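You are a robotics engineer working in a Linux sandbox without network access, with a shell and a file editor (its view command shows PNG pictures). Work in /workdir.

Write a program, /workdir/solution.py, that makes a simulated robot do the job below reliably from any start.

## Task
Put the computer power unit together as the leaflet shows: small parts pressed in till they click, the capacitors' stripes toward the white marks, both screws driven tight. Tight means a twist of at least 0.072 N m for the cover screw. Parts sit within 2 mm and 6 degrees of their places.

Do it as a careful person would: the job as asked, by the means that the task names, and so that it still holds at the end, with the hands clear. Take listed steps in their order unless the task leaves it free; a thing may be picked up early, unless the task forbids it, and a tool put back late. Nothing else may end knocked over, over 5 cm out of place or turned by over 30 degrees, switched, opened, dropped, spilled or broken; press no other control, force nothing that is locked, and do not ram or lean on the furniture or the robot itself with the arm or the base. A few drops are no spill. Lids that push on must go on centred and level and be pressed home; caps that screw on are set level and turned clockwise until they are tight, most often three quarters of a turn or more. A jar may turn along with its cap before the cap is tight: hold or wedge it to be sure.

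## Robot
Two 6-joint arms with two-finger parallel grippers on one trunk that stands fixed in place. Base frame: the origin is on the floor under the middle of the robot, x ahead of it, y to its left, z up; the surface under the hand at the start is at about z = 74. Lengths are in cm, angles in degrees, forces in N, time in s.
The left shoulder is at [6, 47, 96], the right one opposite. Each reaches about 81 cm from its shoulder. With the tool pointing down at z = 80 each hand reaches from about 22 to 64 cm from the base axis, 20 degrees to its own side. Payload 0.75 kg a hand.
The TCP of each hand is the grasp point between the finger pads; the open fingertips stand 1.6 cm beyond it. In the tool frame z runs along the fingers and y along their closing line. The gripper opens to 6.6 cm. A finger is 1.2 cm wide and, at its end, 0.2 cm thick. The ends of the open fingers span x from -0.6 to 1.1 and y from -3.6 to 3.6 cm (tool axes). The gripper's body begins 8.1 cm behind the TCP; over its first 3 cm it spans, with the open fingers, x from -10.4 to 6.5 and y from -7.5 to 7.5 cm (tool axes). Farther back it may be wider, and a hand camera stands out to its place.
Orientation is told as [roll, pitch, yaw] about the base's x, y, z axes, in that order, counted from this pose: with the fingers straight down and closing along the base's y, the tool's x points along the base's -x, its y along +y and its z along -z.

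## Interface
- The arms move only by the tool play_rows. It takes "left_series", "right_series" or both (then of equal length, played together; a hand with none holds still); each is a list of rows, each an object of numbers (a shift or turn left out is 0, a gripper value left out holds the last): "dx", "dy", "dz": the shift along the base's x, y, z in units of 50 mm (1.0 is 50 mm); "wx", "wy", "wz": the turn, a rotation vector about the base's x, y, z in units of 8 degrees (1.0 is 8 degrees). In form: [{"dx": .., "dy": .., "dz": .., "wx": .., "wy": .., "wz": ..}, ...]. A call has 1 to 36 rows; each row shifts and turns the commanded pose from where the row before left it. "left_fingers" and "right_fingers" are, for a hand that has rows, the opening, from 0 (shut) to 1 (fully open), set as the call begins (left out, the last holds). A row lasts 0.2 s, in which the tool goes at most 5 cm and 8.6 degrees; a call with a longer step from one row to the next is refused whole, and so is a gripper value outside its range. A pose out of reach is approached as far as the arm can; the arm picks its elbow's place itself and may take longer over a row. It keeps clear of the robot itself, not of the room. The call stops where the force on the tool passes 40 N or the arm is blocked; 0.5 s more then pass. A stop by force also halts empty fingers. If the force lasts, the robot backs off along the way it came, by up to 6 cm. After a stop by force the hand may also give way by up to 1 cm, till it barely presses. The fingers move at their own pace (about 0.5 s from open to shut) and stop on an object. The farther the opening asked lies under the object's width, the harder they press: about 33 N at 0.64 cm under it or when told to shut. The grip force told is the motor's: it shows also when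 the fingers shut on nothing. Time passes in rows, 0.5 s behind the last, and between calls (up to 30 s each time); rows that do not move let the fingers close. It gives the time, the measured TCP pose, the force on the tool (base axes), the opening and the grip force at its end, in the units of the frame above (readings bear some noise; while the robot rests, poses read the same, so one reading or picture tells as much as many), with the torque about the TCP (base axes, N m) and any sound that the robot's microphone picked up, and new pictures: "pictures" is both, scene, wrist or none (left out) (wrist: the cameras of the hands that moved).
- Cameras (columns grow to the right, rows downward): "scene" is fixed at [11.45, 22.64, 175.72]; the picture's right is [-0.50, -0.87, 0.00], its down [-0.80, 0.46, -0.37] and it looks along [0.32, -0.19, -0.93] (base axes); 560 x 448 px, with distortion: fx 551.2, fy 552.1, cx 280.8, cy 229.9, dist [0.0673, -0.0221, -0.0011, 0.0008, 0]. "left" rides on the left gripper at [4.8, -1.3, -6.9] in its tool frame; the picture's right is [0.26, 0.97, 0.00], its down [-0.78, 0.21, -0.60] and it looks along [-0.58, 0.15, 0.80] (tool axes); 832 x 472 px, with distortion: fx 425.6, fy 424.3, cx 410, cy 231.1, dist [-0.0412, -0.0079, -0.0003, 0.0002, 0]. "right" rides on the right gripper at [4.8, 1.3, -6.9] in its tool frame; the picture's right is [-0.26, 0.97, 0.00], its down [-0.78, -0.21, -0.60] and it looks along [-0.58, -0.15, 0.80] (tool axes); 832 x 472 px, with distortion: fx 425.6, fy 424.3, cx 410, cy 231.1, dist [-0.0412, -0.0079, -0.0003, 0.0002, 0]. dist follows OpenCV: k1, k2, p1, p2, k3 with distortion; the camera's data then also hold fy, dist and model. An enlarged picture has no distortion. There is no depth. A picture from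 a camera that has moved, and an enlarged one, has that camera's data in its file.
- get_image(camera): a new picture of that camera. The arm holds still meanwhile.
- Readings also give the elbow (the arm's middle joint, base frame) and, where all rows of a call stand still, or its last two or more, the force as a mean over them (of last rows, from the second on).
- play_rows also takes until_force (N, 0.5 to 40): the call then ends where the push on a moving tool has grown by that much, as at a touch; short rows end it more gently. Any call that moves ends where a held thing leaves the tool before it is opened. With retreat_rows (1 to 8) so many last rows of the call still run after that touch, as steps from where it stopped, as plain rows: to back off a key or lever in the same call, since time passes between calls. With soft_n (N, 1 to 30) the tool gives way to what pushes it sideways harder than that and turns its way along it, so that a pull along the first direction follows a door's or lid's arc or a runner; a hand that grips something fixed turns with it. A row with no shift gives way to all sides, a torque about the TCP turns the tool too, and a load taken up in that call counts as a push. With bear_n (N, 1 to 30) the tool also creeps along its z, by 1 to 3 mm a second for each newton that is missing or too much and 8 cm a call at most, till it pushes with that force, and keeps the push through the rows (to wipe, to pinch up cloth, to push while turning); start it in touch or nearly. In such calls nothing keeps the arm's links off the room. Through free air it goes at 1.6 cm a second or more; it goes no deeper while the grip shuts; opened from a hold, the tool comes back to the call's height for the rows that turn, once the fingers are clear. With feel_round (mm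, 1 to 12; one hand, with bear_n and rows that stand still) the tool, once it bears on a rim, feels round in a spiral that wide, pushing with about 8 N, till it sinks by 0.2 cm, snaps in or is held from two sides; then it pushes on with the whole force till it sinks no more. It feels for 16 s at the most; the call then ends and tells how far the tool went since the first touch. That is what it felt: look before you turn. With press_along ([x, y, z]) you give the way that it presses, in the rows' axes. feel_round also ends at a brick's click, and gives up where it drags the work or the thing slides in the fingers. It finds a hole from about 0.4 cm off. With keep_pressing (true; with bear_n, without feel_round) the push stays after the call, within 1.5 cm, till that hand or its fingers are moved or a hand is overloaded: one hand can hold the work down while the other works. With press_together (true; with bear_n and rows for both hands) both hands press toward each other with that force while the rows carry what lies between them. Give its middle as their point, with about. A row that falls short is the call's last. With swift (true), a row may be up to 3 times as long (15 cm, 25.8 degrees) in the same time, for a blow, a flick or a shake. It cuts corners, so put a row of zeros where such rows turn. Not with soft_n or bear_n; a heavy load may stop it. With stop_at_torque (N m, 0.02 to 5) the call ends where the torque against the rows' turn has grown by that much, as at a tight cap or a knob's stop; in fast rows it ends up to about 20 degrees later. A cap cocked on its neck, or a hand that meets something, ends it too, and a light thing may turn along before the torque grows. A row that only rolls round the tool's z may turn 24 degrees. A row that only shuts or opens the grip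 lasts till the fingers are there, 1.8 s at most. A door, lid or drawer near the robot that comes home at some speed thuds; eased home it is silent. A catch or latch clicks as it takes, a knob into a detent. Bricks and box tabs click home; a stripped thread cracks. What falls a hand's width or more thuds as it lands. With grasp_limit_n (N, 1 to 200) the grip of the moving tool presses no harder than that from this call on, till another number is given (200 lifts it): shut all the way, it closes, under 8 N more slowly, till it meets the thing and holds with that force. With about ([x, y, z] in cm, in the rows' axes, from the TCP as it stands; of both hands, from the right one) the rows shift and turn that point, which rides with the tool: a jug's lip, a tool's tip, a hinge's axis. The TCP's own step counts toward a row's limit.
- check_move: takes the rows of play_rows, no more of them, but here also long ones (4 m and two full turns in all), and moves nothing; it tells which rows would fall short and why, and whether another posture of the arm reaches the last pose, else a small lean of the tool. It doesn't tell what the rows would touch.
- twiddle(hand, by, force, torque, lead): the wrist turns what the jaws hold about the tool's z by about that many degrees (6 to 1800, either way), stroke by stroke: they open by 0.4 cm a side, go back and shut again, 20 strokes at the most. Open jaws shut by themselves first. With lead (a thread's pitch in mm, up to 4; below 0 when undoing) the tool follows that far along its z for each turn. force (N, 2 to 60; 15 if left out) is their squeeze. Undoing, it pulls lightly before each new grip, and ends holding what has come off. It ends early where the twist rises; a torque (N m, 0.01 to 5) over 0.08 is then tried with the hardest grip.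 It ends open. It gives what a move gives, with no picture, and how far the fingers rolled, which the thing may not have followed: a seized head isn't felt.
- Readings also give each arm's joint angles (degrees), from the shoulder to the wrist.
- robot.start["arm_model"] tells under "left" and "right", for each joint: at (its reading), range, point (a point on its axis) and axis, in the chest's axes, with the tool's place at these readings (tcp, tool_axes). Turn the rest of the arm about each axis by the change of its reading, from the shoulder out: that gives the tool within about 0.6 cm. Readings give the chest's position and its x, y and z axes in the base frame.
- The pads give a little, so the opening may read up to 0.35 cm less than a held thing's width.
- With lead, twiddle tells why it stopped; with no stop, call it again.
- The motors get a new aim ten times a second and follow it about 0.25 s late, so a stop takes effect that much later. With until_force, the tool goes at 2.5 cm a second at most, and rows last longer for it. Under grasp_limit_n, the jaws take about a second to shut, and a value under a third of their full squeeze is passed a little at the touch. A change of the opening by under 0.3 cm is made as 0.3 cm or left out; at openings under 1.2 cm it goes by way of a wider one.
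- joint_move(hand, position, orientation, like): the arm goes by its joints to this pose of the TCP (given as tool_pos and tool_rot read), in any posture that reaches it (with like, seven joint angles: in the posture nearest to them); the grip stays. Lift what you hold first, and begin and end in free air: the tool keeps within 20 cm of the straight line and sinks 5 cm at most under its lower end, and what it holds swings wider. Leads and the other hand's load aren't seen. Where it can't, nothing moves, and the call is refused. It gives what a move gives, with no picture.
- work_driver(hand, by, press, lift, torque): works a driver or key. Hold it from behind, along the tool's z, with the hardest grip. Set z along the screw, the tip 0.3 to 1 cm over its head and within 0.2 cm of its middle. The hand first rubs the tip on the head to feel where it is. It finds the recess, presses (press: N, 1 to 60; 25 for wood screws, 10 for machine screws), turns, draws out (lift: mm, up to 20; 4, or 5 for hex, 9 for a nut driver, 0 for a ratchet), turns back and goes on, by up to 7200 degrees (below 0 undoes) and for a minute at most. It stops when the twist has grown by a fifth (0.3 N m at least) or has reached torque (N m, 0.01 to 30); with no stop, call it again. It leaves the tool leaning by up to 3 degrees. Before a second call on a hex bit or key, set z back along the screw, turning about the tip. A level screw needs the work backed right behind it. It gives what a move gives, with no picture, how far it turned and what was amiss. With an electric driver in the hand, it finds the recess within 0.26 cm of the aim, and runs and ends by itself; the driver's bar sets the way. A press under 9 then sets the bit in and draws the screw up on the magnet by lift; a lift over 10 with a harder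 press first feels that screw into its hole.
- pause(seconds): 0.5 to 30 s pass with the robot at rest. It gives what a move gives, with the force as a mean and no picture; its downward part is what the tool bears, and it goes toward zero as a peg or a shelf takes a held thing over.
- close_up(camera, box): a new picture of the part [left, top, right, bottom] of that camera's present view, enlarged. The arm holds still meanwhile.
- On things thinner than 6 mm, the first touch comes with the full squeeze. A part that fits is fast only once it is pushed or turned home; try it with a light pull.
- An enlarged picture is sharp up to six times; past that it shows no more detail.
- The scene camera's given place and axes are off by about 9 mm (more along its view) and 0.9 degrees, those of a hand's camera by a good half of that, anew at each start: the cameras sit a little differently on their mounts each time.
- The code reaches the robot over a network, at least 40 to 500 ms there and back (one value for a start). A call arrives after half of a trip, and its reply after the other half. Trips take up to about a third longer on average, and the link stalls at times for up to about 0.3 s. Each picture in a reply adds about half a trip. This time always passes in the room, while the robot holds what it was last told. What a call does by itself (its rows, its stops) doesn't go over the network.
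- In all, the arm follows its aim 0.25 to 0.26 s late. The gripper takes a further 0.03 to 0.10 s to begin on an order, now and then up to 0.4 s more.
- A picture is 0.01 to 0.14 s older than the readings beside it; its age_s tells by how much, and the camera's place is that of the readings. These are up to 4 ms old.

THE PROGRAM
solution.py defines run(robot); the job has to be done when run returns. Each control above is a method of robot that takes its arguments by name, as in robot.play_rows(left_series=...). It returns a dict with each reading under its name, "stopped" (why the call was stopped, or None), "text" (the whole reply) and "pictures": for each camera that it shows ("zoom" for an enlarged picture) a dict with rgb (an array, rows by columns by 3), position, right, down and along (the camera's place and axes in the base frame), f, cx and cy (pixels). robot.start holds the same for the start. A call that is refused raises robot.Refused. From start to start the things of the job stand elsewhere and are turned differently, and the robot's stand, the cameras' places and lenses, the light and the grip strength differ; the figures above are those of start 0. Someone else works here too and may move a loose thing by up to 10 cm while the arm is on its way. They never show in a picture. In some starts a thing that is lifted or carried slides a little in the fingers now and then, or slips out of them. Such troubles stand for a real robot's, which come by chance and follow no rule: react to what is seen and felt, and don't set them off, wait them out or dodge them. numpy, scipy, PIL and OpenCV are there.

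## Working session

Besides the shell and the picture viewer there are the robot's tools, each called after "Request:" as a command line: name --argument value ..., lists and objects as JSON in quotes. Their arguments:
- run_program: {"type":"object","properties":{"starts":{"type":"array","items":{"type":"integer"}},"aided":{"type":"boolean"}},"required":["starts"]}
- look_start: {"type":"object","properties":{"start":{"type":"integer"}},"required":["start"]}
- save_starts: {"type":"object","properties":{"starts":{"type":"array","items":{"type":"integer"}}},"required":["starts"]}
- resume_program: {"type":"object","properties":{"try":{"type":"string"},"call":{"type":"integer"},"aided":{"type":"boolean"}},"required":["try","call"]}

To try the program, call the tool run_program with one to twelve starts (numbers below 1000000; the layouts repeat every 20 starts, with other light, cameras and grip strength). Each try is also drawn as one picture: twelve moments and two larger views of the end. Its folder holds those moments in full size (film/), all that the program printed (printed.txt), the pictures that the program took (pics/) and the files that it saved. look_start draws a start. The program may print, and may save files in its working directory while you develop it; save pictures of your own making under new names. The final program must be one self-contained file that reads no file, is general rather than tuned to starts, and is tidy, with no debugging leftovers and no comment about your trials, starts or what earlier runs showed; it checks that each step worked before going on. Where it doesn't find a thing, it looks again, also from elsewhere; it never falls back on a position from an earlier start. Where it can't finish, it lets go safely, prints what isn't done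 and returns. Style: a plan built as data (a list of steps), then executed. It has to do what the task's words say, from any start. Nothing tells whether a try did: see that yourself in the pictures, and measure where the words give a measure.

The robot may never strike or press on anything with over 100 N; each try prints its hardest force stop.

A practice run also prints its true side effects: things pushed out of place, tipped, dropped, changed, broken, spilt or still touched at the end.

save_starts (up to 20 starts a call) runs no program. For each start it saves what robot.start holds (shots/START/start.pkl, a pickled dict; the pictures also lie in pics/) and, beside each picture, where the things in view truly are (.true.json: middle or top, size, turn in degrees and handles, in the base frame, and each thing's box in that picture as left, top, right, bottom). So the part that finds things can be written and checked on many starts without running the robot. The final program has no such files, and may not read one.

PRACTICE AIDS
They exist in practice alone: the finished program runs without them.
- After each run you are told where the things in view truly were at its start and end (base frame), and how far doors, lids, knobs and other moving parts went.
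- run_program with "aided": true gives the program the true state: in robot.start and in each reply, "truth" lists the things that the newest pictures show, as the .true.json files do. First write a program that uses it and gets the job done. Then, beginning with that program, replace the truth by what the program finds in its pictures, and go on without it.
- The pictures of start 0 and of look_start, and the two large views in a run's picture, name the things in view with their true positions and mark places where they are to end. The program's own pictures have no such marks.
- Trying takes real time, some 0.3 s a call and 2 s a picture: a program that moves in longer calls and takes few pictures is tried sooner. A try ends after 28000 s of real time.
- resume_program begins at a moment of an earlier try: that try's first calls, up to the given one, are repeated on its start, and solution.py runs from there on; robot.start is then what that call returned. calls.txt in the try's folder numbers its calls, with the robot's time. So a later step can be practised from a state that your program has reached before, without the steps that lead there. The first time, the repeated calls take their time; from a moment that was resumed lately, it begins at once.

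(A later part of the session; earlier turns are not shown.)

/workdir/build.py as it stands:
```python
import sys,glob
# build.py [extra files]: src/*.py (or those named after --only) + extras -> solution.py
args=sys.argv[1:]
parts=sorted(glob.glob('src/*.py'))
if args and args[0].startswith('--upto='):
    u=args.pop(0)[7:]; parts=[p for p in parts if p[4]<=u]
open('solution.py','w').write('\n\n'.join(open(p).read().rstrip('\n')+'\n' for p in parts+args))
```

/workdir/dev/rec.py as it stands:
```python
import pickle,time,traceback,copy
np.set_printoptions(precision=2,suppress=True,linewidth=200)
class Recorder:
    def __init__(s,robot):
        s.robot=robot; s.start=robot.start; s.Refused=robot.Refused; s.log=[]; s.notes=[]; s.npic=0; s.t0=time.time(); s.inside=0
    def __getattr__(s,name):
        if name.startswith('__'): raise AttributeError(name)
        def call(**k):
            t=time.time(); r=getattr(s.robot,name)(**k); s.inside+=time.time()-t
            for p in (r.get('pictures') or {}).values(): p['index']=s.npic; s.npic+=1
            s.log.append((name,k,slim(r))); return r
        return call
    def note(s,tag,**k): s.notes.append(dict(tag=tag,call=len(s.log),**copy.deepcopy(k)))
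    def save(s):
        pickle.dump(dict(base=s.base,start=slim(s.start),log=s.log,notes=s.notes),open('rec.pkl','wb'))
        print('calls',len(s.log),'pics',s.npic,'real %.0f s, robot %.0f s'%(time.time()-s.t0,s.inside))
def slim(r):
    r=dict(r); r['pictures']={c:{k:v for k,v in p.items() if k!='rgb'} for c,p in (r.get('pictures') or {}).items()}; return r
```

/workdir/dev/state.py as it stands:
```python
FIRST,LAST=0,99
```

```bash
cd /workdir && cat src/k_handling.py
```

```text
# ---------------------------------------------------------------- handling

# A part rides on parent at one of the seats. Its foot gets there by way of the gates, which are shifts from the seat.
# It is held up at the height rim if it misses its way in, and sinks below the height inside if it finds it.
# It is let go at the height drop, and pressed with up to force: at its top by the fingertips where the grip does not
# do, or else rocked in. One that does not snap sits right within its slack, sideways and upwards.
# One that is watched is seen from the side by the other hand's camera as it goes in.
Fitting = namedtuple('Fitting', 'parent seats rim inside gates drop force top snaps slack watched',
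                     defaults=((), 0.0, 0, None, False, (0.35, 0.45), False))
CARD_HOLDER = Fitting('world', [HELD_READY['card'][0]], rim=1.6, inside=0.9, drop=0.2)
FINGER_FRICTION = 30
# Where the way in is felt for: along the camera's line of sight, which is least sure, and across it.
PROBES = 0.16 * np.array([(0, 0), (0, 0), (1, 0), (-1, 0), (0, 1), (0, -1), (2, 0), (-2, 0), (1, 1), (-1, -1), (1, -1), (-1, 1)])


def gates_of(fitting):
    return np.array([*fitting.gates, (0, 0, fitting.rim + 0.45)])


def miss_of(name, seat, place):
    """How far a part is from a seat; a big one counts as high as its tilt lifts its edge."""
    miss, kind = gap(seat, place), kind_of(name)
    return miss[:3] + is_big(kind) * 0.7 * MESHES[kind].radius * math.radians(norm(miss[3:5])) * Z


def is_home(scene, name, seat):
    """Whether a small part is seen to be right down in a seat on the supply board."""
    miss = gap(scene.pose_of('board') @ seat, scene.pose_of(name))
    return bool(norm(miss[:2]) < 0.3 and miss[2] < 0.2 and norm(miss[3:]) < 5)


class Hold:
    """A part in a hand, from taking it up to letting it go."""

    def __init__(self, scene, arm, name, grasp):
        self.scene, self.arm, self.name, self.grasp = scene, arm, name, grasp
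        self.rest, self.pinch = scene.pose_of(name), carry(inverse(grasp.tool), grasp.point)

    def in_hand(self):
        return self.scene.beliefs[self.name].mean

    def tool_for(self, place, shift=(0, 0, 0)):
        """The pose of the hand that brings the part to a place."""
        return shifted(place, shift) @ inverse(self.in_hand())

    def as_held(self):
        """The grasp as it has turned out."""
        return self.grasp._replace(tool=inverse(self.in_hand()), span=self.arm.gape())

    def grips(self):
        """Whether the fingers stand as far apart as they do round the part."""
        return max(self.grasp.width - 0.45, 0.08) < self.arm.opening < self.grasp.span + 0.25

    def doubt(self, in_hand, scale):
        """How far the part may have slid between the fingers, mostly up or down, and turned about where they pinch it."""
        to_origin, slide = lever(in_hand[:3, 3] - self.pinch), np.r_[0.09 * self.arm.tool()[2, :3] * (1, 0, 1), 0, 0, 0]
        return scale**2 * to_origin @ (spread_of(0.02, 0.03, 0.02, 0.7, 3.0, 0.7) + np.outer(slide, slide)) @ to_origin.T

    def widest_opening(self, tool):
        """How far the fingers can open round the part without touching what stands next to it."""
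        terrain, least = self.scene.terrain(self.arm), min(self.grasp.span + 2 * LEAST_PLAY, FULL_OPENING)
        for opening in np.arange(roomy_opening(self.grasp), least, -0.2):
            outline = hand_outline(opening)
            if terrain.clearance(tool[None], outline - np.outer(outline[:, 3] == 0, (0, 0, 0.16, 0)), 1)[0] > 0:
                return opening
        return least

    def see(self, around=(), wide=False, shift=0.7):
        """Look at the part together with what lies around its goal, allowing that it has shifted so much in the hand."""
        scene, arm, name = self.scene, self.arm, self.name
        if not self.grips():
            raise Trouble(f'the {name} has slipped')
        scene.loosen(name, self.doubt(self.in_hand(), shift))
        around = np.vstack([scene.outline_of(name, 0.5), *around])
        return scene.look(arm, around, wide, name, 0.55 if shift < 1 else 1.0).support(name)[0]

    def grip(self):
        """Close the fingers on the part where it rests."""
        scene, arm, name, grasp, pinch = self.scene, self.arm, self.name, self.grasp, self.pinch

        def goal(height):
            return shifted(scene.pose_of(name) @ grasp.tool, height * Z)

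        opening = self.widest_opening(goal(0))
        travel(scene, arm, goal(3.5), opening)
        see_resting(scene, arm, name)
        glide(arm, goal(1.4))
        trim(arm, goal(1.1), pinch, 0.15, 0.45)
        see_resting(scene, arm, name, False)
        trim(arm, goal(-tip_error(arm, goal(0), pinch)[2]), pinch, 0.08)
        trim(arm, goal(0), pinch, 0.1, 0.12)
        arm.set_opening(0.0, 5)
        if not self.grips():
            arm.set_opening(opening, 4)
            glide(arm, goal(3.5))
            scene.lose_track(name)
            raise Trouble(f'the fingers did not close on the {name}')
        before = inverse(arm.tool()) @ scene.pose_of(name)
        squared = 1.0 if arm.opening < grasp.width + 0.15 else 0.4
        rotation = turn(squared * np.degrees(np.cross(before[:3, :3] @ grasp.axis, Y))) @ before[:3, :3]
        in_hand = pose(carry(before, grasp.point) * (1, 0, 1) - rotation @ grasp.point, rotation)
        doubt = self.doubt(in_hand, 0.7) + spread_of(0.05, 0, 0.05, 0, 0, 0)
        scene.beliefs[name] = Belief(name, arm.side, in_hand, doubt * (1 + 4 * (grasp.span - grasp.width))**2)
        scene.hold, scene.taken_from[name] = self, self.rest

    def pick(self):
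        """Take the part and lift it clear of its place; tells whether it is seen to sit in the fingers as meant."""
        self.grip()
        if not glide(self.arm, shifted(self.arm.tool(), 3.0 * Z)):
            raise Trouble(f'the {self.name} does not come up')
        return self.see() > 0.42 and norm(self.slide()[:3]) < 0.6

    def let_go(self, parent):
        """Open the fingers where the part now rests, and raise them clear of it."""
        self.scene.put(self.name, parent, self.scene.pose_of(self.name), (0.1, 0.1, 0.1, 2, 2, 2))
        self.scene.hold = None
        self.arm.set_opening(self.widest_opening(self.arm.tool()), 4)
        glide(self.arm, shifted(self.arm.tool(), 3.0 * Z))

    def set_down(self, place):
        """Rest the part on the bench."""
        scene, arm, name, pinch = self.scene, self.arm, self.name, self.pinch
        travel(scene, arm, self.tool_for(place, 2.0 * Z))
        self.see(wide=True)
        glide(arm, self.tool_for(place, 0.7 * Z))
        trim(arm, self.tool_for(place, 0.5 * Z), pinch, 0.3, 0.3)
        inch(arm, tip_error(arm, self.tool_for(place, -0.15 * Z), pinch) * (0, 0, 1, 1, 1, 1), pinch, True, 4, touching=True)
        self.let_go('world')
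        scene.put(name, 'world', shifted(place, (scene.pose_of(name) - place)[:3, 3] * (1, 1, 0)), resting_doubt(kind_of(name)))
        see_resting(scene, arm, name)

    def slide(self):
        """How far the fingers are from where they were to be on the part."""
        return gap(self.grasp.tool @ pose(self.pinch), self.as_held().tool @ pose(self.pinch))

    def has_slid(self, place):
        """Whether the part sits so askew in the fingers that the hand has no room to bring it to a place."""
        if norm(self.slide()[:3]) < 0.25 and norm(self.slide()[3:]) < 6:
            return False
        return np.isinf(grasp_costs(self.arm, self.scene.terrain(self.arm), place[None], [self.as_held()], 1.0)[0, 0])

    def is_stuck(self):
        """Try the part with a light pull: whether the supply board comes along with it."""
        scene, arm, name = self.scene, self.arm, self.name

        def height():
            self.see([scene.outline_of(name, 3.0)], shift=0.2)
            return (inverse(scene.pose_of('board')) @ scene.pose_of(name))[2, 3]

        before, start, beliefs = height(), arm.tool(), dict(scene.beliefs)
        trim(arm, shifted(start, 0.45 * Z), self.pinch, 0.25, 0.1)
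        scene.loosen('board', spread_of(0.05, 0.05, 0.3, 2, 2, 0.3))
        risen = height() - before
        scene.beliefs = beliefs
        touch_down(arm, start, self.pinch)
        return risen < 0.18

    def rock_in(self, seat):
        """Press a part that hangs up at one end with a slant, first towards its low end, till it is fast or comes free."""
        scene, arm, name = self.scene, self.arm, self.name
        for force in (25, 30, 30):
            self.see([scene.outline_of(name, 1.5)], shift=3.0)
            along = unit(np.cross(arm.tool()[:3, 1], Z))
            for sign in np.copysign(1, along @ scene.pose_of(name)[:3, 2]) * np.array([1, -1]):
                press(arm, self.pinch, force, sign * along)
            if arm.clicked or not self.is_stuck():
                return
            arm.clicked = is_home(scene, name, seat)
            if arm.clicked:
                return

    def insert(self, seat, fitting):
        """Take the part through its gates, feel for its way in, press it and let go."""
        scene, arm, name = self.scene, self.arm, self.name

        def place():
            return scene.pose_of(fitting.parent) @ seat

        def goal(shift):
            return self.tool_for(place(), shift)

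        def is_seen(wide=False, shift=0.7):
            around = [scene.outline_of(name, 2.5 if fitting.watched else 1.5, place())]
            return self.see(around, wide, shift) > 0.5 or is_big(kind_of(name)) or self.see(around, True, 3.0) > 0.42

        def check(wide=False):
            if not is_seen(wide):
                raise Trouble(f'the {name} has turned in the fingers')

        def foot():
            return self.in_hand()[:3, 3]

        def miss():
            return miss_of(name, place(), scene.pose_of(name))

        def is_inside(shift):
            if not arm.clicked:
                is_seen(shift=shift)
            return arm.clicked or norm((miss() - aim)[:2]) < fitting.slack[0] and miss()[2] < inside

        gates, aim, inside = gates_of(fitting), np.zeros(3), fitting.inside
        travel(scene, arm, goal(gates[0] + 1.5 * Z))
        check(True)
        if fitting.watched:
            call_helper(scene, arm, goal(fitting.rim * Z), place()[:3, 3] + fitting.rim * Z)
            check()
        ray = unit(scene.pose_of(name)[:3, 3] - (arm.tool() @ arm.mount)[:3, 3])
        for probe in np.c_[PROBES, np.zeros(len(PROBES))] @ turn(heading(ray) * Z).T:
            if self.has_slid(shifted(place(), fitting.drop * Z)):
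                raise Trouble(f'the {name} has slid in the fingers')
            for gate in gates + aim + probe:
                glide(arm, goal(gate))
                trim(arm, goal(gate), foot(), 0.15)
                check()
                trim(arm, goal(gate), foot(), 0.05, 0.25)
            guided = fitting.rim - fitting.drop > 2 and touch_down(arm, goal((fitting.rim - 0.7) * Z), foot())
            if guided:
                glide(arm, goal((fitting.drop + 0.7) * Z), 0.3)
            touch_down(arm, goal((fitting.drop - 0.25) * Z), foot())
            if guided and miss()[2] < inside or is_inside(0.7):
                press(arm, self.pinch, min(fitting.force, FINGER_FRICTION) * (not fitting.drop))
                if fitting.snaps and not fitting.top and not arm.clicked:
                    self.rock_in(seat)
                if arm.clicked or not fitting.snaps or fitting.top and is_inside(3.0):
                    break
            elif abs(miss()[2] - fitting.rim) < 0.45 and not scene.helpers:
                # The part stands on the rim. What its height is seen wrong by tells the error along the line of sight.
                aim = np.clip((miss()[2] - fitting.rim) * np.r_[ray[:2] * ray[2] / (ray[2]**2 + 0.04), 1], -0.35, 0.35)
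                inside = max(inside, miss()[2] - (fitting.rim - fitting.inside) / 2 - 0.04)
            gates, inside = gates[-1:], max(inside, min(inside + 0.03, fitting.inside + 0.15))
            glide(arm, shifted(arm.tool(), max(gates[0, 2] + aim[2] - miss()[2], 0.5) * Z))
        else:
            raise Trouble(f'the {name} does not go in')
        self.let_go(fitting.parent)
        scene.put(name, fitting.parent, place(), (0.1, 0.1, 0.1 + 0.15 * fitting.drop, 1, 1, 1))

    def has_lost(self):
        """Whether the part has slipped out of the fingers."""
        self.arm.set_opening(0.0)
        if self.arm.opening < 0.08:
            self.scene.hold = None
        return self.scene.hold is None

    def put_aside(self, spared=()):
        """Put the part where it is easily taken again, away from the spots to be spared, or note that it has slipped out."""
        scene, arm, name = self.scene, self.arm, self.name
        if self.has_lost():
            scene.forget(name)
            scene.dropped.add(name)
            return
        self.grasp = self.as_held()._replace(width=arm.gape())
        if name == 'card' and is_upright(self.rest):
            self.insert(CARD_HOLDER.seats[0], CARD_HOLDER)
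            return
        if name == 'board' and not spared:
            self.set_down(HELD_READY['board'][0])
            return
        ground = scene.terrain(arm, added=[(ELBOW_ROOM, pose(spot)) for spot in spared])
        places = staging_places(kind_of(name), ground, steady_rests(kind_of(name), self.rest) or [np.eye(4)])
        costs = np.min([grasp_costs(arm, scene.terrain(arm), pose(height * Z) @ places, [self.grasp], 3.0)[:, 0] + 10 * height
                        for height in (0.4, 0.8, 1.3)], 0)
        costs += 0.03 * np.linalg.norm(places[:, :3, 3] - arm.tool()[:3, 3], axis=1)
        best = np.argsort(costs)[:24]
        costs = costs[best] + np.minimum(handiness(scene, name, places[best]), 10)
        for place in places[best[np.argsort(costs)[:np.isfinite(costs).sum()]]]:
            if arm.may_reach(arm.joints_for(self.tool_for(place))):
                with shunning(arm, self.tool_for(place)):
                    self.set_down(place)
                return
        raise Trouble(f'there is no place to put the {name} down')

    def abandon(self):
        """Lower the part onto whatever is under it, and let go."""
        scene, arm = self.scene, self.arm
        points = np.vstack([carry(scene.pose_of(self.name), MESHES[kind_of(self.name)].points),
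                            carry(arm.tool(), hand_outline(arm.opening)[:, :3])])
        glide(arm, shifted(arm.tool(), -max(scene.terrain(arm).room(points, 0).min(), 0) * Z))
        self.let_go('world')


def push_home(scene, name, spot, force):
    """Press on a spot of a part with shut fingertips; returns the arm that did."""
    place, parent = scene.beliefs[name].mean, scene.beliefs[name].parent
    arms, tools = list(scene.arms.values()), poses_with(FINGERTIP, carry(scene.pose_of(name), spot) + 0.3 * Z)
    leans = np.degrees(np.arccos(-tools[:, 2, 2]))
    costs = [stance_costs(arm, scene.terrain(arm), tools, 0.0, 3.0) + (leans / 25)**2 for arm in arms]
    side, best = np.unravel_index(np.argmin(costs), np.shape(costs))
    if np.isinf(costs[side][best]):
        raise Trouble(f'no fingertip reaches the top of the {name}')

    def goal(height):
        top = carry(scene.pose_of(name), spot)
        top[2] = max(top[2], carry(scene.pose_of(parent) @ place, spot)[2])
        return poses_with(FINGERTIP, top + height * Z)[best]

    arm = arms[side]
    travel(scene, arm, goal(2.0), 2.5)
    see_resting(scene, arm, name)
    arm.set_opening(0.0)
    glide(arm, goal(0.9))
    trim(arm, goal(0.7), FINGERTIP, 0.12, 0.3)
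    touch_down(arm, goal(-0.7), FINGERTIP)
    press(arm, FINGERTIP, force)
    glide(arm, goal(3.0))
    arm.set_opening(3.0)
    return arm


def free_seats(scene, name, fitting):
    """The seats that no other part of the kind has taken."""
    taken = [belief.mean for other, belief in scene.beliefs.items()
             if other != name and kind_of(other) == kind_of(name) and belief.parent == fitting.parent]
    return np.array([seat for seat in fitting.seats if all(norm((seat - place)[:2, 3]) > 1 for place in taken)])


def nearest_seat(scene, name, fitting):
    """The place in the world of the seat that a part is closest to."""
    places = scene.pose_of(fitting.parent) @ np.array(fitting.seats)
    return min(places, key=lambda place: norm(gap(place, scene.pose_of(name)) * (9, 9, 9, 1, 1, 1)))


def is_seated(scene, name, fitting):
    """Whether a part is believed to be in one of its seats."""
    seat, place = nearest_seat(scene, name, fitting), scene.pose_of(name)
    miss = miss_of(name, seat, place)
    return norm(miss[:2]) < fitting.slack[0] and miss[2] < fitting.slack[1] and norm(gap(seat, place)[3:]) < 15


def sits_right(scene, arm, name, fitting):
    """Whether a hand that is over a part sees it in one of its seats, if need be from a second place."""
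    scene.loosen(name, NUDGED)
    share = scene.look(arm, scene.outline_of(name, 2.0), True, name).support(name)[0]
    if share < 0.52 or not is_seated(scene, name, fitting):
        slants = [Z + 0.7 * way for way in (X, -X, Y, -Y)]
        see_resting(scene, go_and_see(scene, scene.arms.values(), top_of(scene, name), 20, slants) or arm, name)
    return is_seated(scene, name, fitting)


def is_fast(scene, name, move, seat):
    """Whether a part whose click was not heard is home all the same, and holds against a light pull."""
    hold = Hold(scene, move.arm, name, move.grasp)
    hold.grip()
    fast = hold.is_stuck() and is_home(scene, name, seat)
    hold.let_go('board')
    return fast


def persist(scene, attempt, *arguments):
    """Repeat an attempt till it tells that it is done; after a setback, empty the hand and start over."""
    setbacks = []
    for count in range(20):
        try:
            if scene.hold and count:
                scene.hold.put_aside()
            if attempt(scene, *arguments):
                return
        except Trouble as trouble:
            print(f'Setback: {trouble}.')
            scene.loosen('case', spread_of(0.1, 0.1, 0, 0, 0, 0.7))
            setbacks.append(str(trouble))
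            if setbacks.count(str(trouble)) > 3:
                raise
    raise Trouble('it takes too many moves')


def hands_empty(scene):
    return scene.hold is None


def take_up(scene, name, move):
    hold = Hold(scene, move.arm, name, move.grasp)
    with shunning(move.arm, hold.rest @ move.grasp.tool):
        hold.pick()
    return hold


@contextlib.contextmanager
def shunning(arm, tool):
    """If what is done here goes wrong, other poses of the hand are preferred from now on."""
    try:
        yield
    except Trouble:
        arm.failed_poses.append(tool)
        raise


def free_up(scene, names):
    """Take up a part that would be hard to get at once the unit is shut; tells whether none is left that can be."""
    for name in names:
        if name not in scene.beliefs:
            find(scene, name)
        if handiness(scene, name, [scene.pose_of(name)])[0] > CRAMPED:
            find(scene, name)
            move = plan_fetch(scene, name)
            if move:
                take_up(scene, name, move)
                return False
    return True


def make_room(scene, name):
    """Move a loose part away that keeps the hands from this one."""
    def distance(other):
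        return norm((top_of(scene, other) - here[:3, 3])[:2]) - MESHES[kind_of(other)].radius

    here = scene.pose_of(name)
    grasps = grasps_of(kind_of(name), here) + grasps_of(kind_of(name), here, True)
    loose = [other for other in PARTS if other != name and other in scene.beliefs and scene.beliefs[other].parent == 'world']
    for other in sorted(loose, key=distance)[:3]:
        move = np.isfinite(costs_for_both(scene, here[None], grasps, without=[other])).any() and plan_fetch(scene, other)
        if move:
            take_up(scene, other, move).put_aside([here[:3, 3]])
            return
    raise Trouble(f'no hand can take the {name}')


def move_on(scene, name, fitting):
    """Move a part to its seat, or to the bench where one grasp cannot do it; tells whether it is seated."""
    goals = pose(fitting.drop * Z) @ scene.pose_of(fitting.parent) @ free_seats(scene, name, fitting)
    move = plan_move(scene, name, goals, gates_of(fitting)[0][2] + 1.5 - fitting.drop)
    if not move:
        move = plan_fetch(scene, name)
        if move:
            take_up(scene, name, move)
        else:
            make_room(scene, name)
        return False
    seat = inverse(scene.pose_of(fitting.parent)) @ shifted(move.target, -fitting.drop * Z)
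    hold, arm = take_up(scene, name, move), move.arm
    for other in scene.arms.values():
        other.clicked = False
    with shunning(arm, move.target @ move.grasp.tool):
        if not move.final:
            hold.set_down(move.target)
            return False
        hold.insert(seat, fitting)
    if fitting.top and not arm.clicked:
        arm = push_home(scene, name, fitting.top, fitting.force)
    if fitting.snaps and not arm.clicked and not is_fast(scene, name, move, seat):
        raise Trouble(f'the {name} has not clicked')
    if not fitting.snaps and not sits_right(scene, arm, name, fitting):
        raise Trouble(f'the {name} does not sit right')
    return True


def install(scene, name, fitting):
    """Find a part and bring it a move closer to its seat; tells whether it is seated."""
    find(scene, name)
    if kind_of(name) in ('fan', 'capacitor'):
        examine(scene, name)
    if (fitting.snaps or not is_seated(scene, name, fitting)) and not move_on(scene, name, fitting):
        return False
    tilt = 2 / MESHES[kind_of(name)].radius
    scene.put(name, fitting.parent, nearest_seat(scene, name, fitting), (0.05, 0.05, 0.03, tilt, tilt, tilt))
    return True
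```

```bash
cd /workdir && cat src/j_moving.py
```

```text
# ---------------------------------------------------------------- moving

PARKED = pose((28, 48, 110), tool_rotation(0))


def for_side(tool, side):
    """A pose of the left hand in the base frame, mirrored where it is for the right one."""
    mirror = np.diag([1, SIDES[side], 1, 1])
    return mirror @ tool @ mirror


def swing_high(arm, tool):
    """Go to a pose in the base frame that lies high over the table, before anything is known."""
    raised = arm.kinematics.backward(shifted(arm.reading, max(0.0, 106 - arm.reading[2, 3]) * Z))
    raised = raised if np.isfinite(raised).all() else arm.joints - (0, 10, 0, 0, 0, 0)
    if not arm.follow([*arch(arm.joints, raised, 0), *arch(raised, arm.kinematics.backward(for_side(tool, arm.side)), 3)]):
        raise Trouble(f'the {arm.side} arm cannot move freely')


def is_parked(arm):
    return norm(gap(arm.reading, for_side(PARKED, arm.side))[:3]) < 8


def room_for(arm):
    """The room that has to be left to an arm while it is at the bench."""
    return [] if is_parked(arm) else [(ELBOW_ROOM, pose(point)) for point in arm.spine()]


def carry_to(scene, arm, goal, opening=None):
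    """Take a hand, and what it holds, to a pose by a way that is clear."""
    outline, hold, scene.helpers = hand_outline(arm.opening), scene.hold, []
    if opening is not None:
        outline = np.vstack([outline, hand_outline(opening)[:2 * len(FINGER)]])
    if hold and hold.arm is arm:
        mesh = MESHES[kind_of(hold.name)]
        points = carry(hold.in_hand(), surface_points(mesh, int(45 * mesh.radius))[0])
        outline = np.vstack([outline, np.c_[points, np.ones(len(points))]])
    path = way_to(arm, goal, scene.terrain(arm, added=room_for(scene.other(arm))), outline)
    if path is None:
        raise Trouble(f'the {arm.side} hand finds no clear way')
    fingers = {} if opening is None else {arm.side + '_fingers': min(opening / FULL_OPENING, 1.0)}
    stretching = np.flatnonzero(np.diff([joints[2] < 50 for joints in path], prepend=arm.joints[2] < 50))
    for leg in np.split(path, stretching[:1]):
        if len(leg) and not arm.follow(list(leg), **fingers):
            raise Trouble(f'the {arm.side} hand was stopped on its way')


def park(scene, arm):
    if not is_parked(arm):
        carry_to(scene, arm, arm.ends()[0] @ for_side(PARKED, arm.side))


def travel(scene, arm, goal, opening=None):
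    """Take a hand to a pose once the other hand has left the bench."""
    park(scene, scene.other(arm))
    carry_to(scene, arm, goal, opening)


def tip_error(arm, goal, point):
    """The step that is left to the goal, for a point given in the tool's axes."""
    return gap(arm.tool() @ pose(point), goal @ pose(point))


def glide(arm, goal, pace=0.5):
    """Move the hand straight to a pose nearby; tells whether nothing stopped it."""
    return arm.follow(straight(arm, arm.tool(), goal, pace))


def inch(arm, step, point, shoulder, rows=1, **options):
    """Make a small step with the wrist, which is finest, and with the shoulder if told; the other joints stay stuck."""
    used, weights = [1, 3, 4, 5][not shoulder:], np.array([1, 1, 1 if shoulder else 0.1, 0.02, 0.02, 0.05])
    effect, change = lever(arm.tool()[:3, :3] @ point) @ arm.jacobian(), np.zeros(6)
    change[used] = np.linalg.lstsq(effect[:, used] * weights[:, None], step * weights, rcond=None)[0]
    return arm.follow([arm.joints + change * (k + 1) / rows for k in range(rows)], fine=True, **options)


def lower(arm, goal, point, rows=4):
    """Let a point of the hand down to a goal that it may touch something on the way to."""
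    return inch(arm, tip_error(arm, goal, point), point, True, rows, touching=True)


def trim(arm, goal, point, tolerance, height=0.25):
    """Bring a point of the hand to its goal, within a tolerance sideways and another in height, or till it bears on something."""
    for _ in range(10):
        error = tip_error(arm, goal, point)
        if norm(error[:2]) > 0.6 or abs(error[2]) > 1.5 or norm(error[3:]) > 2.0:
            free = glide(arm, goal)
        elif norm(error[:2]) > tolerance or abs(error[2]) > height:
            free = inch(arm, 0.85 * error, point, abs(error[2]) > height, 1 + int(abs(error[2]) / 0.3))
        else:
            break
        if not free:
            glide(arm, shifted(arm.tool(), 1.0 * Z))
            raise Trouble(f'the {arm.side} hand was stopped short of its goal')
        if arm.force[2] > 15:
            arm.play([arm.joints] * 2)
            break


def bearing(arm, point, push, joints=None):
    """The lead of the joints that makes a point of the hand push with a force."""
    effect = lever(arm.tool(joints)[:3, :3] @ point) @ arm.jacobian(joints)
    return np.degrees(push @ effect[:3]) / 100 / STIFFNESS


def touch_down(arm, goal, point):
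    """Let a point of the hand straight down in short steps till it bears on something.

    A step that stalls is followed by a plain push. That is taken back in the end, since a snap
    is heard only while the arm is being driven. Tells whether the point got as low as a goal first.
    """
    goal = shifted(arm.tool(), tip_error(arm, goal, point)[2] * Z)
    left, force = tip_error(arm, goal, point), 0.0
    while left[2] < -0.05 and force <= 5.0:
        step = np.r_[np.clip(left[:2], -0.1, 0.1), 0 if force else np.clip(left[2], -0.25, -0.15), 0, 0, 0]
        inch(arm, step, point, not force, touching=True, pushes=bearing(arm, point, -force * Z)[None])
        before, left = left, tip_error(arm, goal, point)
        force = 0.0 if left[2] - before[2] > 0.09 else force + 2.5
    arm.follow([arm.joints], True, bearing(arm, point, 3 * Z)[None])
    return left[2] > -0.15


def press(arm, point, most, aside=None):
    """Push down with a point of the hand, harder and harder, till a snap is heard.

    The wrist is kept from yielding, unless the push is to slant some way aside.
    The robot stops a push at 40 N, so the hardest ones are short.
    """
    start, lead, stiffening = arm.joints, arm.lead - arm.push, np.zeros(6)
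    for force in (5, 10, 15, 20, 25, 30, 42, 54):
        if force > most or arm.clicked or norm(tip_error(arm, arm.tool(start), point)[:2]) > 0.55:
            break
        resting, push = start + lead, -force * Z if aside is None else min(force, 12) * aside - force * Z
        pushing = resting + bearing(arm, point, push) + stiffening
        arm.play([pushing] * 3 if force <= 30 else [resting] * 3 + [pushing] * 2 + [resting])
        stiffening += (start - arm.joints) * (0, 0, 0, 1, 1, 0) * (force <= 30 and aside is None)
    arm.play([arm.joints + lead] * 2)
    arm.push = np.zeros(6)


# ---------------------------------------------------------------- looking round

OVERVIEWS = [pose((25, 20, 113), tool_rotation(-15, -10)), pose((30, 16, 112), tool_rotation(-5, -5))]
SURVEY_SPOTS = {'left': [(7, 30), (-8, 28), (10, 8), (-9, 6)], 'right': [(-9, -6), (10, -8), (9, -30), (-7, -22)]}
PARTS = ['board', 'cover', 'fan', 'capacitor 1', 'capacitor 2', 'choke', 'card', 'fuse', 'screw 1', 'screw 2']
VIEW_ROTATIONS = np.array([tool_rotation(yaw, lean, roll) for yaw in range(-180, 180, 20)
                           for lean in (-36, -24, -12, 0, 12, 24, 36) for roll in (-15, 0, 15)])
NUDGED = spread_of(0.06, 0.06, 0.03, 0.7, 0.7, 1.5)


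def poses_with(point, target):
    """Tool poses of many rotations that bring a point of the hand to a target."""
    tools = np.tile(np.eye(4), (len(VIEW_ROTATIONS), 1, 1))
    tools[:, :3, :3], tools[:, :3, 3] = VIEW_ROTATIONS, target - VIEW_ROTATIONS @ point
    return tools


def viewpoints(scene, arm, target, distance, slants, added=()):
    """For each slant, the handiest poses from which a hand's camera sees a point from about that way."""
    terrain, ray = scene.terrain(arm, added=added), unit(FINGERTIP - arm.mount[:3, 3])
    tools = poses_with(arm.mount[:3, 3] + distance * ray, target)
    joints = arm.joints_for(tools)
    cost = strain(joints) + 0.004 * np.abs(joints - arm.joints).sum(1)
    fine = np.flatnonzero(np.isfinite(cost))
    fine = fine[(terrain.clearance(tools[fine], hand_outline(FULL_OPENING), 3) > 0)
                & (terrain.forearm_clearance(arm, joints[fine]) > 0)]
    tools = tools[fine]
    cost = cost[fine] + 12 * ~scene.terrain(arm, ['driver']).in_sight((tools @ arm.mount)[:, :3, 3], target)
    choices = []
    for slant in slants:
        total = cost + (np.degrees(np.arccos(np.clip(-tools[:, :3, :3] @ ray @ unit(slant), -1, 1))) / 18)**2
        choices += [(total[k], arm, tools[k]) for k in np.argsort(total)[:4]]
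    return choices


def go_and_see(scene, arms, target, distance, slants=(Z,)):
    """Bring the handiest of these hands to where it sees a point; returns that arm, or None."""
    choices = [choice for arm in arms for choice in viewpoints(scene, arm, np.asarray(target, float), distance, slants)]
    for _, arm, tool in sorted(choices, key=lambda choice: choice[0]):
        if arm.may_reach(arm.joints_for(tool)):
            travel(scene, arm, tool, FULL_OPENING)
            return arm
    return None


def lookouts(scene, arm, target, rises):
    """Where a hand's camera can see a point that the other hand works at: the cost, the pose and the way from the point."""
    slants = [turn(SIDES[arm.side] * angle * Z) @ X + rise * Z for angle in range(45, 200, 22) for rise in rises]
    choices = [(cost + penalty, tool, unit((tool @ arm.mount)[:3, 3] - target)) for distance, penalty in ((28, 0), (38, 0), (48, 6))
               for cost, _, tool in viewpoints(scene, arm, target, distance, slants, room_for(scene.other(arm)))]
    return sorted(choices, key=lambda choice: choice[0])


def call_helper(scene, arm, tool, target):
    """Have the other camera join in the looks at a point, so that it sees it past a hand at a pose and between its fingers."""
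    helper, outline = scene.other(arm), hand_outline(arm.opening)
    points, margins = carry(tool, outline[:, :3]) - target, MARGINS[outline[:, 3].astype(int) + 1]
    choices = [(cost + 15 * (abs(unit(way[:2]) @ tool[:2, 1]) - 0.65)**2 + 3 * way[2], place)
               for cost, place, way in lookouts(scene, helper, target, (0.6, 1.0))
               if (np.linalg.norm(np.cross(points, way), axis=1) > margins).all()]
    for _, place in sorted(choices, key=lambda choice: choice[0])[:12]:
        if helper.may_reach(helper.joints_for(place)):
            with contextlib.suppress(Trouble):
                carry_to(scene, helper, place, FULL_OPENING)
                helper.unsettle(0.2)
                scene.helpers = [helper] * int(scene.registered(scene.look(helper)))
                arm.unsettle(0.1)
                return


def take_stock(scene, arm, fit):
    """Forget the loose parts that a wide view shows to be gone, and look in it for those that are missing."""
    if not scene.registered(fit):
        return
    for name in PARTS:
        share, count = fit.support(name)
        if count > 25 and share < 0.3 and scene.beliefs[name].parent == 'world':
            scene.forget(name)
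    given_up = set()
    for name in PARTS:
        if name not in scene.beliefs and kind_of(name) not in given_up and not spot_part(scene, arm, fit.views[0], name):
            given_up.add(kind_of(name))


def look_down(scene, arms, spot, distance=27, slant=Z):
    arm = go_and_see(scene, arms, spot, distance, [slant])
    if arm:
        take_stock(scene, arm, scene.look(arm))
    return arm


def get_bearings(scene):
    """Calibrate each hand's camera high over the bench, find the bench with it, and look the bench over."""
    swing_high(scene.arms['right'], PARKED)
    for arm in scene.arms.values():
        for tool in OVERVIEWS:
            swing_high(arm, tool)
            try:
                fit = scene.register(arm, scene.calibrate_camera(arm))
                break
            except Trouble:
                if tool is OVERVIEWS[-1]:
                    raise
        take_stock(scene, arm, fit)
        for spot in SURVEY_SPOTS[arm.side]:
            look_down(scene, [arm], (*spot, 0))
        park(scene, arm)


def top_of(scene, name):
    """The middle of a part's top, where it is or was last seen."""
    place, mesh = scene.pose_of(name) if name in scene.beliefs else scene.last_seen[name], MESHES[kind_of(name)]
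    return np.r_[carry(place, mesh.middle)[:2], carry(place, mesh.points)[:, 2].max() - 0.3]


def look_where_lost(scene, name):
    """Look from two sides at the spot under which a part was last seen."""
    terrain, spot, views = scene.terrain(scene.arms['left']), top_of(scene, name), []
    spot[2] = min(terrain.heights[terrain.cells(spot)] + 1.0, spot[2])
    reach, side = max(4.5, 1.2 * MESHES[kind_of(name)].radius), Z
    for _ in range(2):
        arm = go_and_see(scene, scene.arms.values(), spot, 13 + 1.5 * reach, [side] if side is Z else [side + 0.7 * way for way in (X, -X, Y, -Y)])
        if arm:
            fit = scene.look(arm, spot + corners(*[(-reach, reach)] * 2, [0]))
            views.append(fit.views[-1].pinned(scene.poses()))
            side = unit(views[-1].mount[:3, 3] - spot)
    spot_fallen(scene, views, terrain, name)


def find(scene, name):
    """Make sure from above that a part is where it was; if it or a tall part has gone, search the bench."""
    def lost():
        return sorted({name, *TALL_PARTS} - set(scene.beliefs))

    for missing in lost():
        if missing in scene.taken_from:
            look_where_lost(scene, missing)
    near = top_of(scene, name) if name in scene.beliefs or name in scene.last_seen else np.zeros(3)
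    near[2] = near[2] * (name in scene.beliefs)
    arm = look_down(scene, scene.arms.values(), near)
    if arm and name in scene.beliefs and norm(top_of(scene, name) - near) < 1 and not is_big(kind_of(name)):
        with contextlib.suppress(Trouble):
            see_resting(scene, arm, name, False)
    grid = ((-10, -1, 8, 17), range(-42, 43, 12)) if name in scene.dropped else ((-10, 1, 12), range(-32, 33, 13))
    spots = [top_of(scene, other) * (1, 1, 0) for other in lost() if other != name and other in scene.last_seen]
    spots += sorted(corners(*grid, [0]), key=lambda spot: norm(spot - near))
    for slant, spot in itertools.product((Z, Z + 0.5 * Y), spots):
        if not lost():
            return
        look_down(scene, scene.arms.values(), spot, 25, slant)
    if lost():
        raise Trouble(f'the {lost()[0]} is not to be found')


def see_resting(scene, arm, name, wide=True):
    """Look at a part that lies free, and make sure that it is still there."""
    scene.loosen(name, NUDGED)
    fit = scene.look(arm, scene.outline_of(name, 2.0), wide, name)
    if fit.support(name)[0] < 0.5:
        scene.lose_track(name)
        raise Trouble(f'the {name} is not where it was')
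    return fit


def examine(scene, name):
    """Look at the marked face of a fan or capacitor, to tell which way round it is."""
    face = scene.pose_of(name)[:3, 1 if name == 'fan' else 2]
    slants = [Z] if abs(face[2]) > 0.7 else [Z + face, Z - face]
    for distance in (15, 19, 23):
        arm = go_and_see(scene, scene.arms.values(), top_of(scene, name), distance + MESHES[kind_of(name)].radius, slants)
        views = see_resting(scene, arm, name).views if arm else None
        place = facing_shown(scene, views[-1], name) if arm else None
        if place is not None:
            scene.put(name, scene.beliefs[name].parent, place, (0.08, 0.08, 0.08, 2, 2, 2))
            scene.adopt(arm, scene.fit(arm, views).refine(5, 4))
            return
    raise Trouble(f'no picture shows which way round the {name} is')
```

```bash
cd /workdir && cp -r src src_055 && export OMP_NUM_THREADS=1 OPENBLAS_NUM_THREADS=1 && python3 dev/mk.py 054_start96 s12:12 12 && cat dev/full.py | head -120
```

```text
resume at call 911
def short(T): return '(%.2f %.2f %.2f|%.0f %.0f %.0f)'%(*T[:3,3],*turn_vector(T))
import builtins
TRACE=[]
def print(*a,**k):
    t=' '.join(map(str,a)); TRACE.append(t)
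    if not t.startswith(('  [','SNAP','Done','Not done','Setback: dropped')) and TRACE.count(t)==1: builtins.print(t[:1500 if 'Traceback' in t else 90],flush=True)
def trace(robot):
    G=globals()
    def say(*a): print('  [%d t%.0f]'%(len(robot.log)+robot.base,next((r['time'] for n,k,r in reversed(robot.log) if 'time' in r),0)),*a,flush=True)
    def wrap(owner,name,tell):
        old=owner[name] if isinstance(owner,dict) else getattr(owner,name)
        def new(*a,**k):
            t=time.process_time(); r=old(*a,**k); m=tell(r,time.process_time()-t,*a,**k)
            if m: say(m)
            return r
        owner.__setitem__(name,new) if isinstance(owner,dict) else setattr(owner,name,new)
    def look(fit,t,S,arm,around=None,wide=True,focus=None,enough=0):
        s='look %s%s reg %.2f/%d'%(arm.side[0],'w'*wide+'z'*(around is not None)+'+'*len(S.helpers),*fit.support('world',*fit.riders('case')))
        if focus: s+=' %s %.2f/%d %s'%(focus,*fit.support(focus),short(inverse(S.pose_of('case'))@S.pose_of(focus)))
        if focus and S.hold and S.hold.name==focus: s+=' ray %s'%unit(S.pose_of(focus)[:3,3]-(arm.tool()@arm.mount)[:3,3])
        return s+' pic %s'%fit.views[-1].index
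    wrap(Scene,'look',look)
    wrap(Scene,'forget',lambda r,t,S,n:'FORGET '+n)
    wrap(G,'spot_part',lambda r,t,S,a,v,n:r and 'spotted %s %s'%(n,short(S.pose_of(n))))
    wrap(G,'spot_fallen',lambda r,t,S,v,T,n:'fallen %s %s %s up %s cpu %.0f'%(n,r,r and short(S.pose_of(n)),r and S.pose_of(n)[:3,2],t))
    wrap(G,'plan_move',lambda m,t,S,n,*a:m and 'PLAN %s %s lean %.0f>%.0f w%.1f final %s to %s cpu %.0f'%(n,m.arm.side,*[math.degrees(math.acos(min(1,-(p@m.grasp.tool)[2,2]))) for p in (S.pose_of(n),m.target)],m.grasp.width,m.final,short(m.target),t))
    wrap(G,'trim',lambda r,t,a,g,p,*x:'trim left %s'%tip_error(a,g,p))
    wrap(G,'lower',lambda r,t,a,g,p,*x:'lower left %s F %s'%(tip_error(a,g,p),a.force))
    wrap(G,'press',lambda r,t,a,p,m,s=None:'pressed %s clicked %d'%(s,a.clicked))
    wrap(G,'touch_down',lambda r,t,a,g,p:'touch left %s F %s'%(tip_error(a,g,p),a.force))
    wrap(Motors,'ease',lambda r,t,a:'ease at %s F %s'%(a.tool()[:3,3],a.force))
    wrap(Hold,'pick',lambda r,t,H:'picked %s opening %.2f %s slide %s'%(H.name,H.arm.opening,r,np.round(H.slide(),2)))
    wrap(G,'call_helper',lambda r,t,S,a,T,p:'HELPER %d way %s dist %.0f y %s cpu %.0f'%(len(S.helpers),unit((S.other(a).tool()@S.other(a).mount)[:3,3]-p),norm((S.other(a).tool()@S.other(a).mount)[:3,3]-p),T[:3,1],t))
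    wrap(G,'make_room',lambda r,t,S,n:'MADE ROOM for '+n)
    wrap(G,'plan_fetch',lambda m,t,S,n:m and 'FETCH %s %s %s w%.1f span %.1f'%(n,m.arm.side,short(S.pose_of(n)@m.grasp.tool),m.grasp.width,m.grasp.span))
    wrap(G,'travel',lambda r,t,S,a,g,o=None:'travel %s %s q %s cpu %.1f'%(a.side,short(a.tool()),np.round(a.joints).astype(int),t))
    wrap(Hold,'is_stuck',lambda r,t,H:'STUCK %s'%r)
    wrap(G,'examine',lambda r,t,S,n:'examined %s %s'%(n,short(S.pose_of(n))))
    wrap(G,'sits_right',lambda r,t,S,a,n,f:'sits_right %s %s'%(r,short(S.beliefs[n].mean)))
    wrap(G,'best_stroke',lambda r,t,*a:len(a[1])>8 and 'stroke %s'%(r,))
    wrap(G,'reckon_screw',lambda r,t,S,n,turned:'turned %.0f'%turned)
    wrap(Motors,'play',lambda r,t,a,*x,**k:(not r or 'heard' in a.reply['text']) and 'PLAY %s %s: %s'%(a.side,r,' | '.join(l for l in a.reply['text'].split('\n') if any(w in l for w in ('heard','stop','reach')))[:200]))
    tw=Driver.twists
    def twists(D,c,first,span,force):
        got=[]
        try:
            for x in tw(D,c,first,span,force): got.append(x[1]); yield x
        finally: say('twists from',first,'F',force,np.array(got))
    Driver.twists=twists
    wrap(Driver,'stroke',lambda r,t,*a:'STROKE %s'%(r,))
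    wrap(Driver,'seat',lambda r,t,D,head,angle:'seated %s'%(D.scene.pose_of('driver')[:3,3]-head()))
def run(robot):
    robot=Recorder(robot); instrument(robot); trace(robot)
    try:
        if 'STATE' in globals(): S=restore(robot,STATE); pass
        else: S=Scene(robot)
        def snapped(k,f):
            def g(S,*a):
                try: f(S,*a)
                except Exception as e:
                    if not isinstance(e,Trouble): print(traceback.format_exc()[-900:])
                    raise
                snapshot(S,'s%d'%k)
            return g
        if 'experiment' in globals(): experiment(S)
        else: carry_out(S,[(t,snapped(k,f),*a) for k,(t,f,*a) in enumerate(PLAN) if FIRST<=k<=LAST])
    except Exception: print(traceback.format_exc()[-1500:])
    robot.save(); open('trace.txt','w').write('\n'.join(TRACE)+'\n')
```

Request:
resume_program --try "054_start96" --call 911

```text
start 96: the program ran to its end; ended at 2236 s after 248 calls; force stops 0; side effects: none; picture: runs/055_start96/film.png
truly, at the start (base frame, cm): supply board middle [43.5, 22.6, 78.6], turned -90.0 degrees; case fan middle [50.7, 33.7, 79.2], turned -164.0 degrees; supply cover middle [42.5, -21.8, 79.8], turned -118.0 degrees; ceramic fuse middle [26.0, 22.5, 76.3], turned -90.0 degrees; copper choke middle [34.4, 29.4, 75.8], turned -91.0 degrees; control card middle [26.0, 32.0, 77.8], turned -90.0 degrees; capacitor middle [26.2, -10.4, 76.3], turned 51.0 degrees; capacitor middle [31.6, 34.7, 76.3], turned 85.0 degrees; cover screw middle [27.9, -3.0, 75.5], turned -163.0 degrees; cross screwdriver middle [28.8, -25.9, 85.4], turned -114.0 degrees; steel supply case middle [38.5, 5.4, 79.3], turned -90.0 degrees; brown work board middle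 [37.5, 5.5, 78.3], turned -90.0 degrees
truly, at the end (base frame, cm): supply cover middle [38.5, 5.5, 80.5], turned 90.0 degrees; cover screw middle [33.7, 11.8, 83.3], turned -15.0 degrees; cross screwdriver middle [28.9, -25.9, 85.4], turned -116.0 degrees
calls 248 pics 51 real 892 s, robot 846 s
```

```bash
cd /workdir && grep -v 'trim left\|^SNAP' runs/055_start96/trace.txt | cut -c1-200 | head -80; cat runs/055_start96/printed.txt | tail
```

```text
  [914 t1653] travel right (-7.66 -19.08 19.75|132 -81 18) q [ 58  29  74  -8 103 -55] cpu 0.0
  [915 t1653] look rw reg 0.88/205 pic 0
  [916 t1653] look rz reg 0.89/255 screw 2 0.74/49 (-11.10 -20.51 0.02|73 34 43) pic 1
  [919 t1671] PLAN screw 2 right lean 0>0 w0.9 final False to (-1.20 -19.96 0.22|68 48 59) cpu 16
  [920 t1678] travel right (-9.30 -21.31 5.82|-169 60 -1) q [ 53  21 113   4  46 -84] cpu 0.1
  [922 t1678] look rwz reg 0.75/188 screw 2 0.76/61 (-11.11 -20.58 -0.01|72 35 45) pic 3
  [924 t1682] look rz reg 0.80/55 screw 2 0.70/36 (-11.11 -20.59 -0.01|72 35 46) pic 4
  [932 t1695] look rz reg 0.00/0 screw 2 0.87/67 (-11.41 -20.87 2.88|71 36 45) ray [-0.35  0.39 -0.85] pic 5
  [932 t1695] picked screw 2 opening 0.78 True slide [-0.   -0.08  0.01 -0.05 -0.01  0.01]
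  [934 t1706] travel right (-0.37 -20.51 3.78|177 -29 0) q [  44   33   96    4   52 -113] cpu 0.2
  [936 t1706] look rwz reg 0.82/39 screw 2 0.85/88 (-2.41 -20.13 2.15|67 49 59) ray [-0.47  0.27 -0.84] pic 7
  [942 t1716] look rwz reg 0.80/115 screw 2 0.78/62 (-2.30 -19.88 0.04|67 46 58) pic 9
  [944 t1723] travel right (-1.50 -22.51 19.96|-176 1 -37) q [  52    6  107  -19   55 -112] cpu 0.2
  [945 t1723] look rw reg 0.83/351 pic 10
  [946 t1723] look rz reg 0.00/0 screw 2 0.78/52 (-2.31 -19.88 -0.01|67 46 58) pic 11
  [949 t1743] PLAN screw 2 right lean 23>54 w0.9 final True to (-3.84 6.52 7.99|-0 1 120) cpu 17
  [951 t1756] travel right (0.60 -20.61 5.28|-28 -155 -6) q [35 40 83 24 71 49] cpu 0.5
  [953 t1756] look rwz reg 0.77/20 screw 2 0.78/106 (-2.28 -19.85 -0.03|67 47 60) pic 13
  [956 t1761] look rz reg 0.00/0 screw 2 0.83/61 (-2.28 -19.85 -0.03|67 47 60) pic 14
  [960 t1769] look rz reg 0.00/0 screw 2 0.82/96 (-2.38 -19.96 2.70|67 48 60) ray [-0.13 -0.08 -0.99] pic 15
  [960 t1769] picked screw 2 opening 0.78 True slide [ 0.01  0.03 -0.01  0.3  -0.05 -0.01]
  [961 t1775] travel right (-4.56 5.75 13.38|-34 123 16) q [ 74  42  74 -60  39  91] cpu 0.1
  [963 t1775] look rwz reg 0.79/713 screw 2 0.74/103 (-4.72 6.19 10.95|1 3 120) ray [ 0.87  0.36 -0.33] pic 17
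  [966 t1782] look lw reg 0.73/578 pic 18
  [966 t1782] HELPER 1 way [0.29 0.86 0.43] dist 38 y [-0.5   0.87 -0.  ] cpu 1
  [968 t1782] look rz+ reg 0.83/849 screw 2 0.82/73 (-4.75 6.31 11.00|1 4 120) ray [ 0.87  0.37 -0.33] pic 20
  [974 t1790] look rz+ reg 0.78/824 screw 2 0.82/77 (-4.90 6.55 8.89|-0 1 120) ray [ 0.89  0.37 -0.28] pic 22
  [984 t1806] touch left [-0.05 -0.07 -0.58  1.55  0.83 -0.29] F [0.2 0.2 1.6]
  [986 t1806] look rz+ reg 0.79/778 screw 2 0.83/67 (-4.80 6.55 8.31|-2 2 120) ray [ 0.89  0.37 -0.27] pic 24
  [991 t1811] look rz+ reg 0.79/785 screw 2 0.85/83 (-4.77 6.50 9.11|-1 1 120) ray [ 0.89  0.37 -0.25] pic 26
  [1004 t1831] touch left [-0.03  0.01 -0.04  1.83  0.62 -1.23] F [-3.2 -3.8  0.4]
  [1006 t1831] look rz+ reg 0.82/1000 screw 2 0.82/63 (-4.73 6.44 7.79|-2 2 121) ray [ 0.89  0.39 -0.24] pic 28
  [1007 t1833] pressed None clicked 0
  [1012 t1838] look rwz+ reg 0.83/919 screw 2 0.82/56 (-4.74 6.44 7.75|0 -0 120) pic 31
  [1012 t1838] sits_right True (-4.76 6.37 7.04|0 -0 120)
  [1014 t1852] travel left (-3.28 6.41 12.67|31 177 0) q [52 24 92 -1 62 33] cpu 0.1
  [1014 t1852] turned 0
  [1016 t1852] look lwz reg 0.76/582 pic 33
  [1021 t1861] lower left [-0.07  0.1  -0.27  0.04  0.15  0.06] F [-2.8  5.4  8.3]
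  [1025 t1877] turned 164
  [1026 t1877] look lz reg 0.86/85 pic 34
  [1029 t1882] lower left [ 0.02  0.06 -0.23 -0.18 -0.21  0.51] F [-7.4  9.1  7.8]
  [1033 t1899] turned 329
  [1034 t1899] look lz reg 0.85/75 pic 35
  [1037 t1904] lower left [-0.04  0.01 -0.22 -0.1  -0.23 -0.07] F [-3.3  4.2  8. ]
  [1041 t1920] turned 493
  [1042 t1920] look lz reg 0.86/79 pic 36
  [1048 t1930] lower left [-0.02 -0.02 -0.23  0.04 -0.17  0.23] F [-4.2  4.1  7.3]
  [1052 t1946] turned 658
  [1053 t1946] look lz reg 0.85/66 pic 37
  [1058 t1954] lower left [ 0.02  0.03 -0.21  0.15 -0.22  0.94] F [-5.1  6.3  4.5]
  [1062 t1971] turned 823
  [1063 t1971] look lz reg 0.82/118 pic 38
  [1067 t1978] lower left [-0.08  0.03 -0.21 -0.24 -0.07  0.7 ] F [-7.   8.5  7.1]
  [1071 t1994] turned 988
  [1072 t1994] look lz reg 0.81/129 pic 39
  [1073 t1996] lower left [-0.09 -0.01 -0.21 -0.17  0.01 -0.3 ] F [-4.   4.2  4.5]
  [1077 t2013] turned 1152
  [1078 t2013] look lz reg 0.85/120 pic 40
  [1079 t2015] lower left [-0.08  0.02 -0.2  -0.01 -0.13 -0.17] F [-4.   6.5  6.9]
  [1083 t2031] turned 1317
  [1084 t2031] look lz reg 0.85/88 pic 41
  [1085 t2033] lower left [-0.01 -0.01 -0.2  -0.33 -0.25 -0.29] F [-2.8  3.8  6.8]
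  [1089 t2050] turned 1481
  [1090 t2050] look lz reg 0.81/118 pic 42
  [1094 t2056] lower left [ 0.04 -0.02 -0.19 -0.1  -0.54  0.12] F [-5.   5.2  7.7]
  [1098 t2073] turned 1646
  [1099 t2073] look lz reg 0.85/131 pic 43
  [1101 t2076] lower left [-0.    0.01 -0.21 -0.33 -0.    0.53] F [0.  0.8 7.3]
  [1105 t2093] turned 1810
  [1106 t2093] look lz reg 0.84/139 pic 44
  [1107 t2095] lower left [-0.06  0.06 -0.18 -0.31 -0.35 -0.08] F [-3.7  4.3  7.6]
  [1111 t2112] turned 1975
  [1112 t2112] look lz reg 0.84/78 pic 45
  [1117 t2120] lower left [ 0.05 -0.07 -0.19 -0.31 -0.57  0.12] F [-6.2  7.   5.8]
  [1121 t2136] turned 2140
  [1122 t2136] look lz reg 0.83/144 pic 46
  [1126 t2143] lower left [ 0.06 -0.01 -0.17 -0.14 -0.75  0.57] F [-4.2  4.4  6. ]
  [1130 t2160] turned 2304
  [1131 t2160] look lz reg 0.75/150 pic 47
calls 248 pics 51 real 892 s, robot 846 s
```

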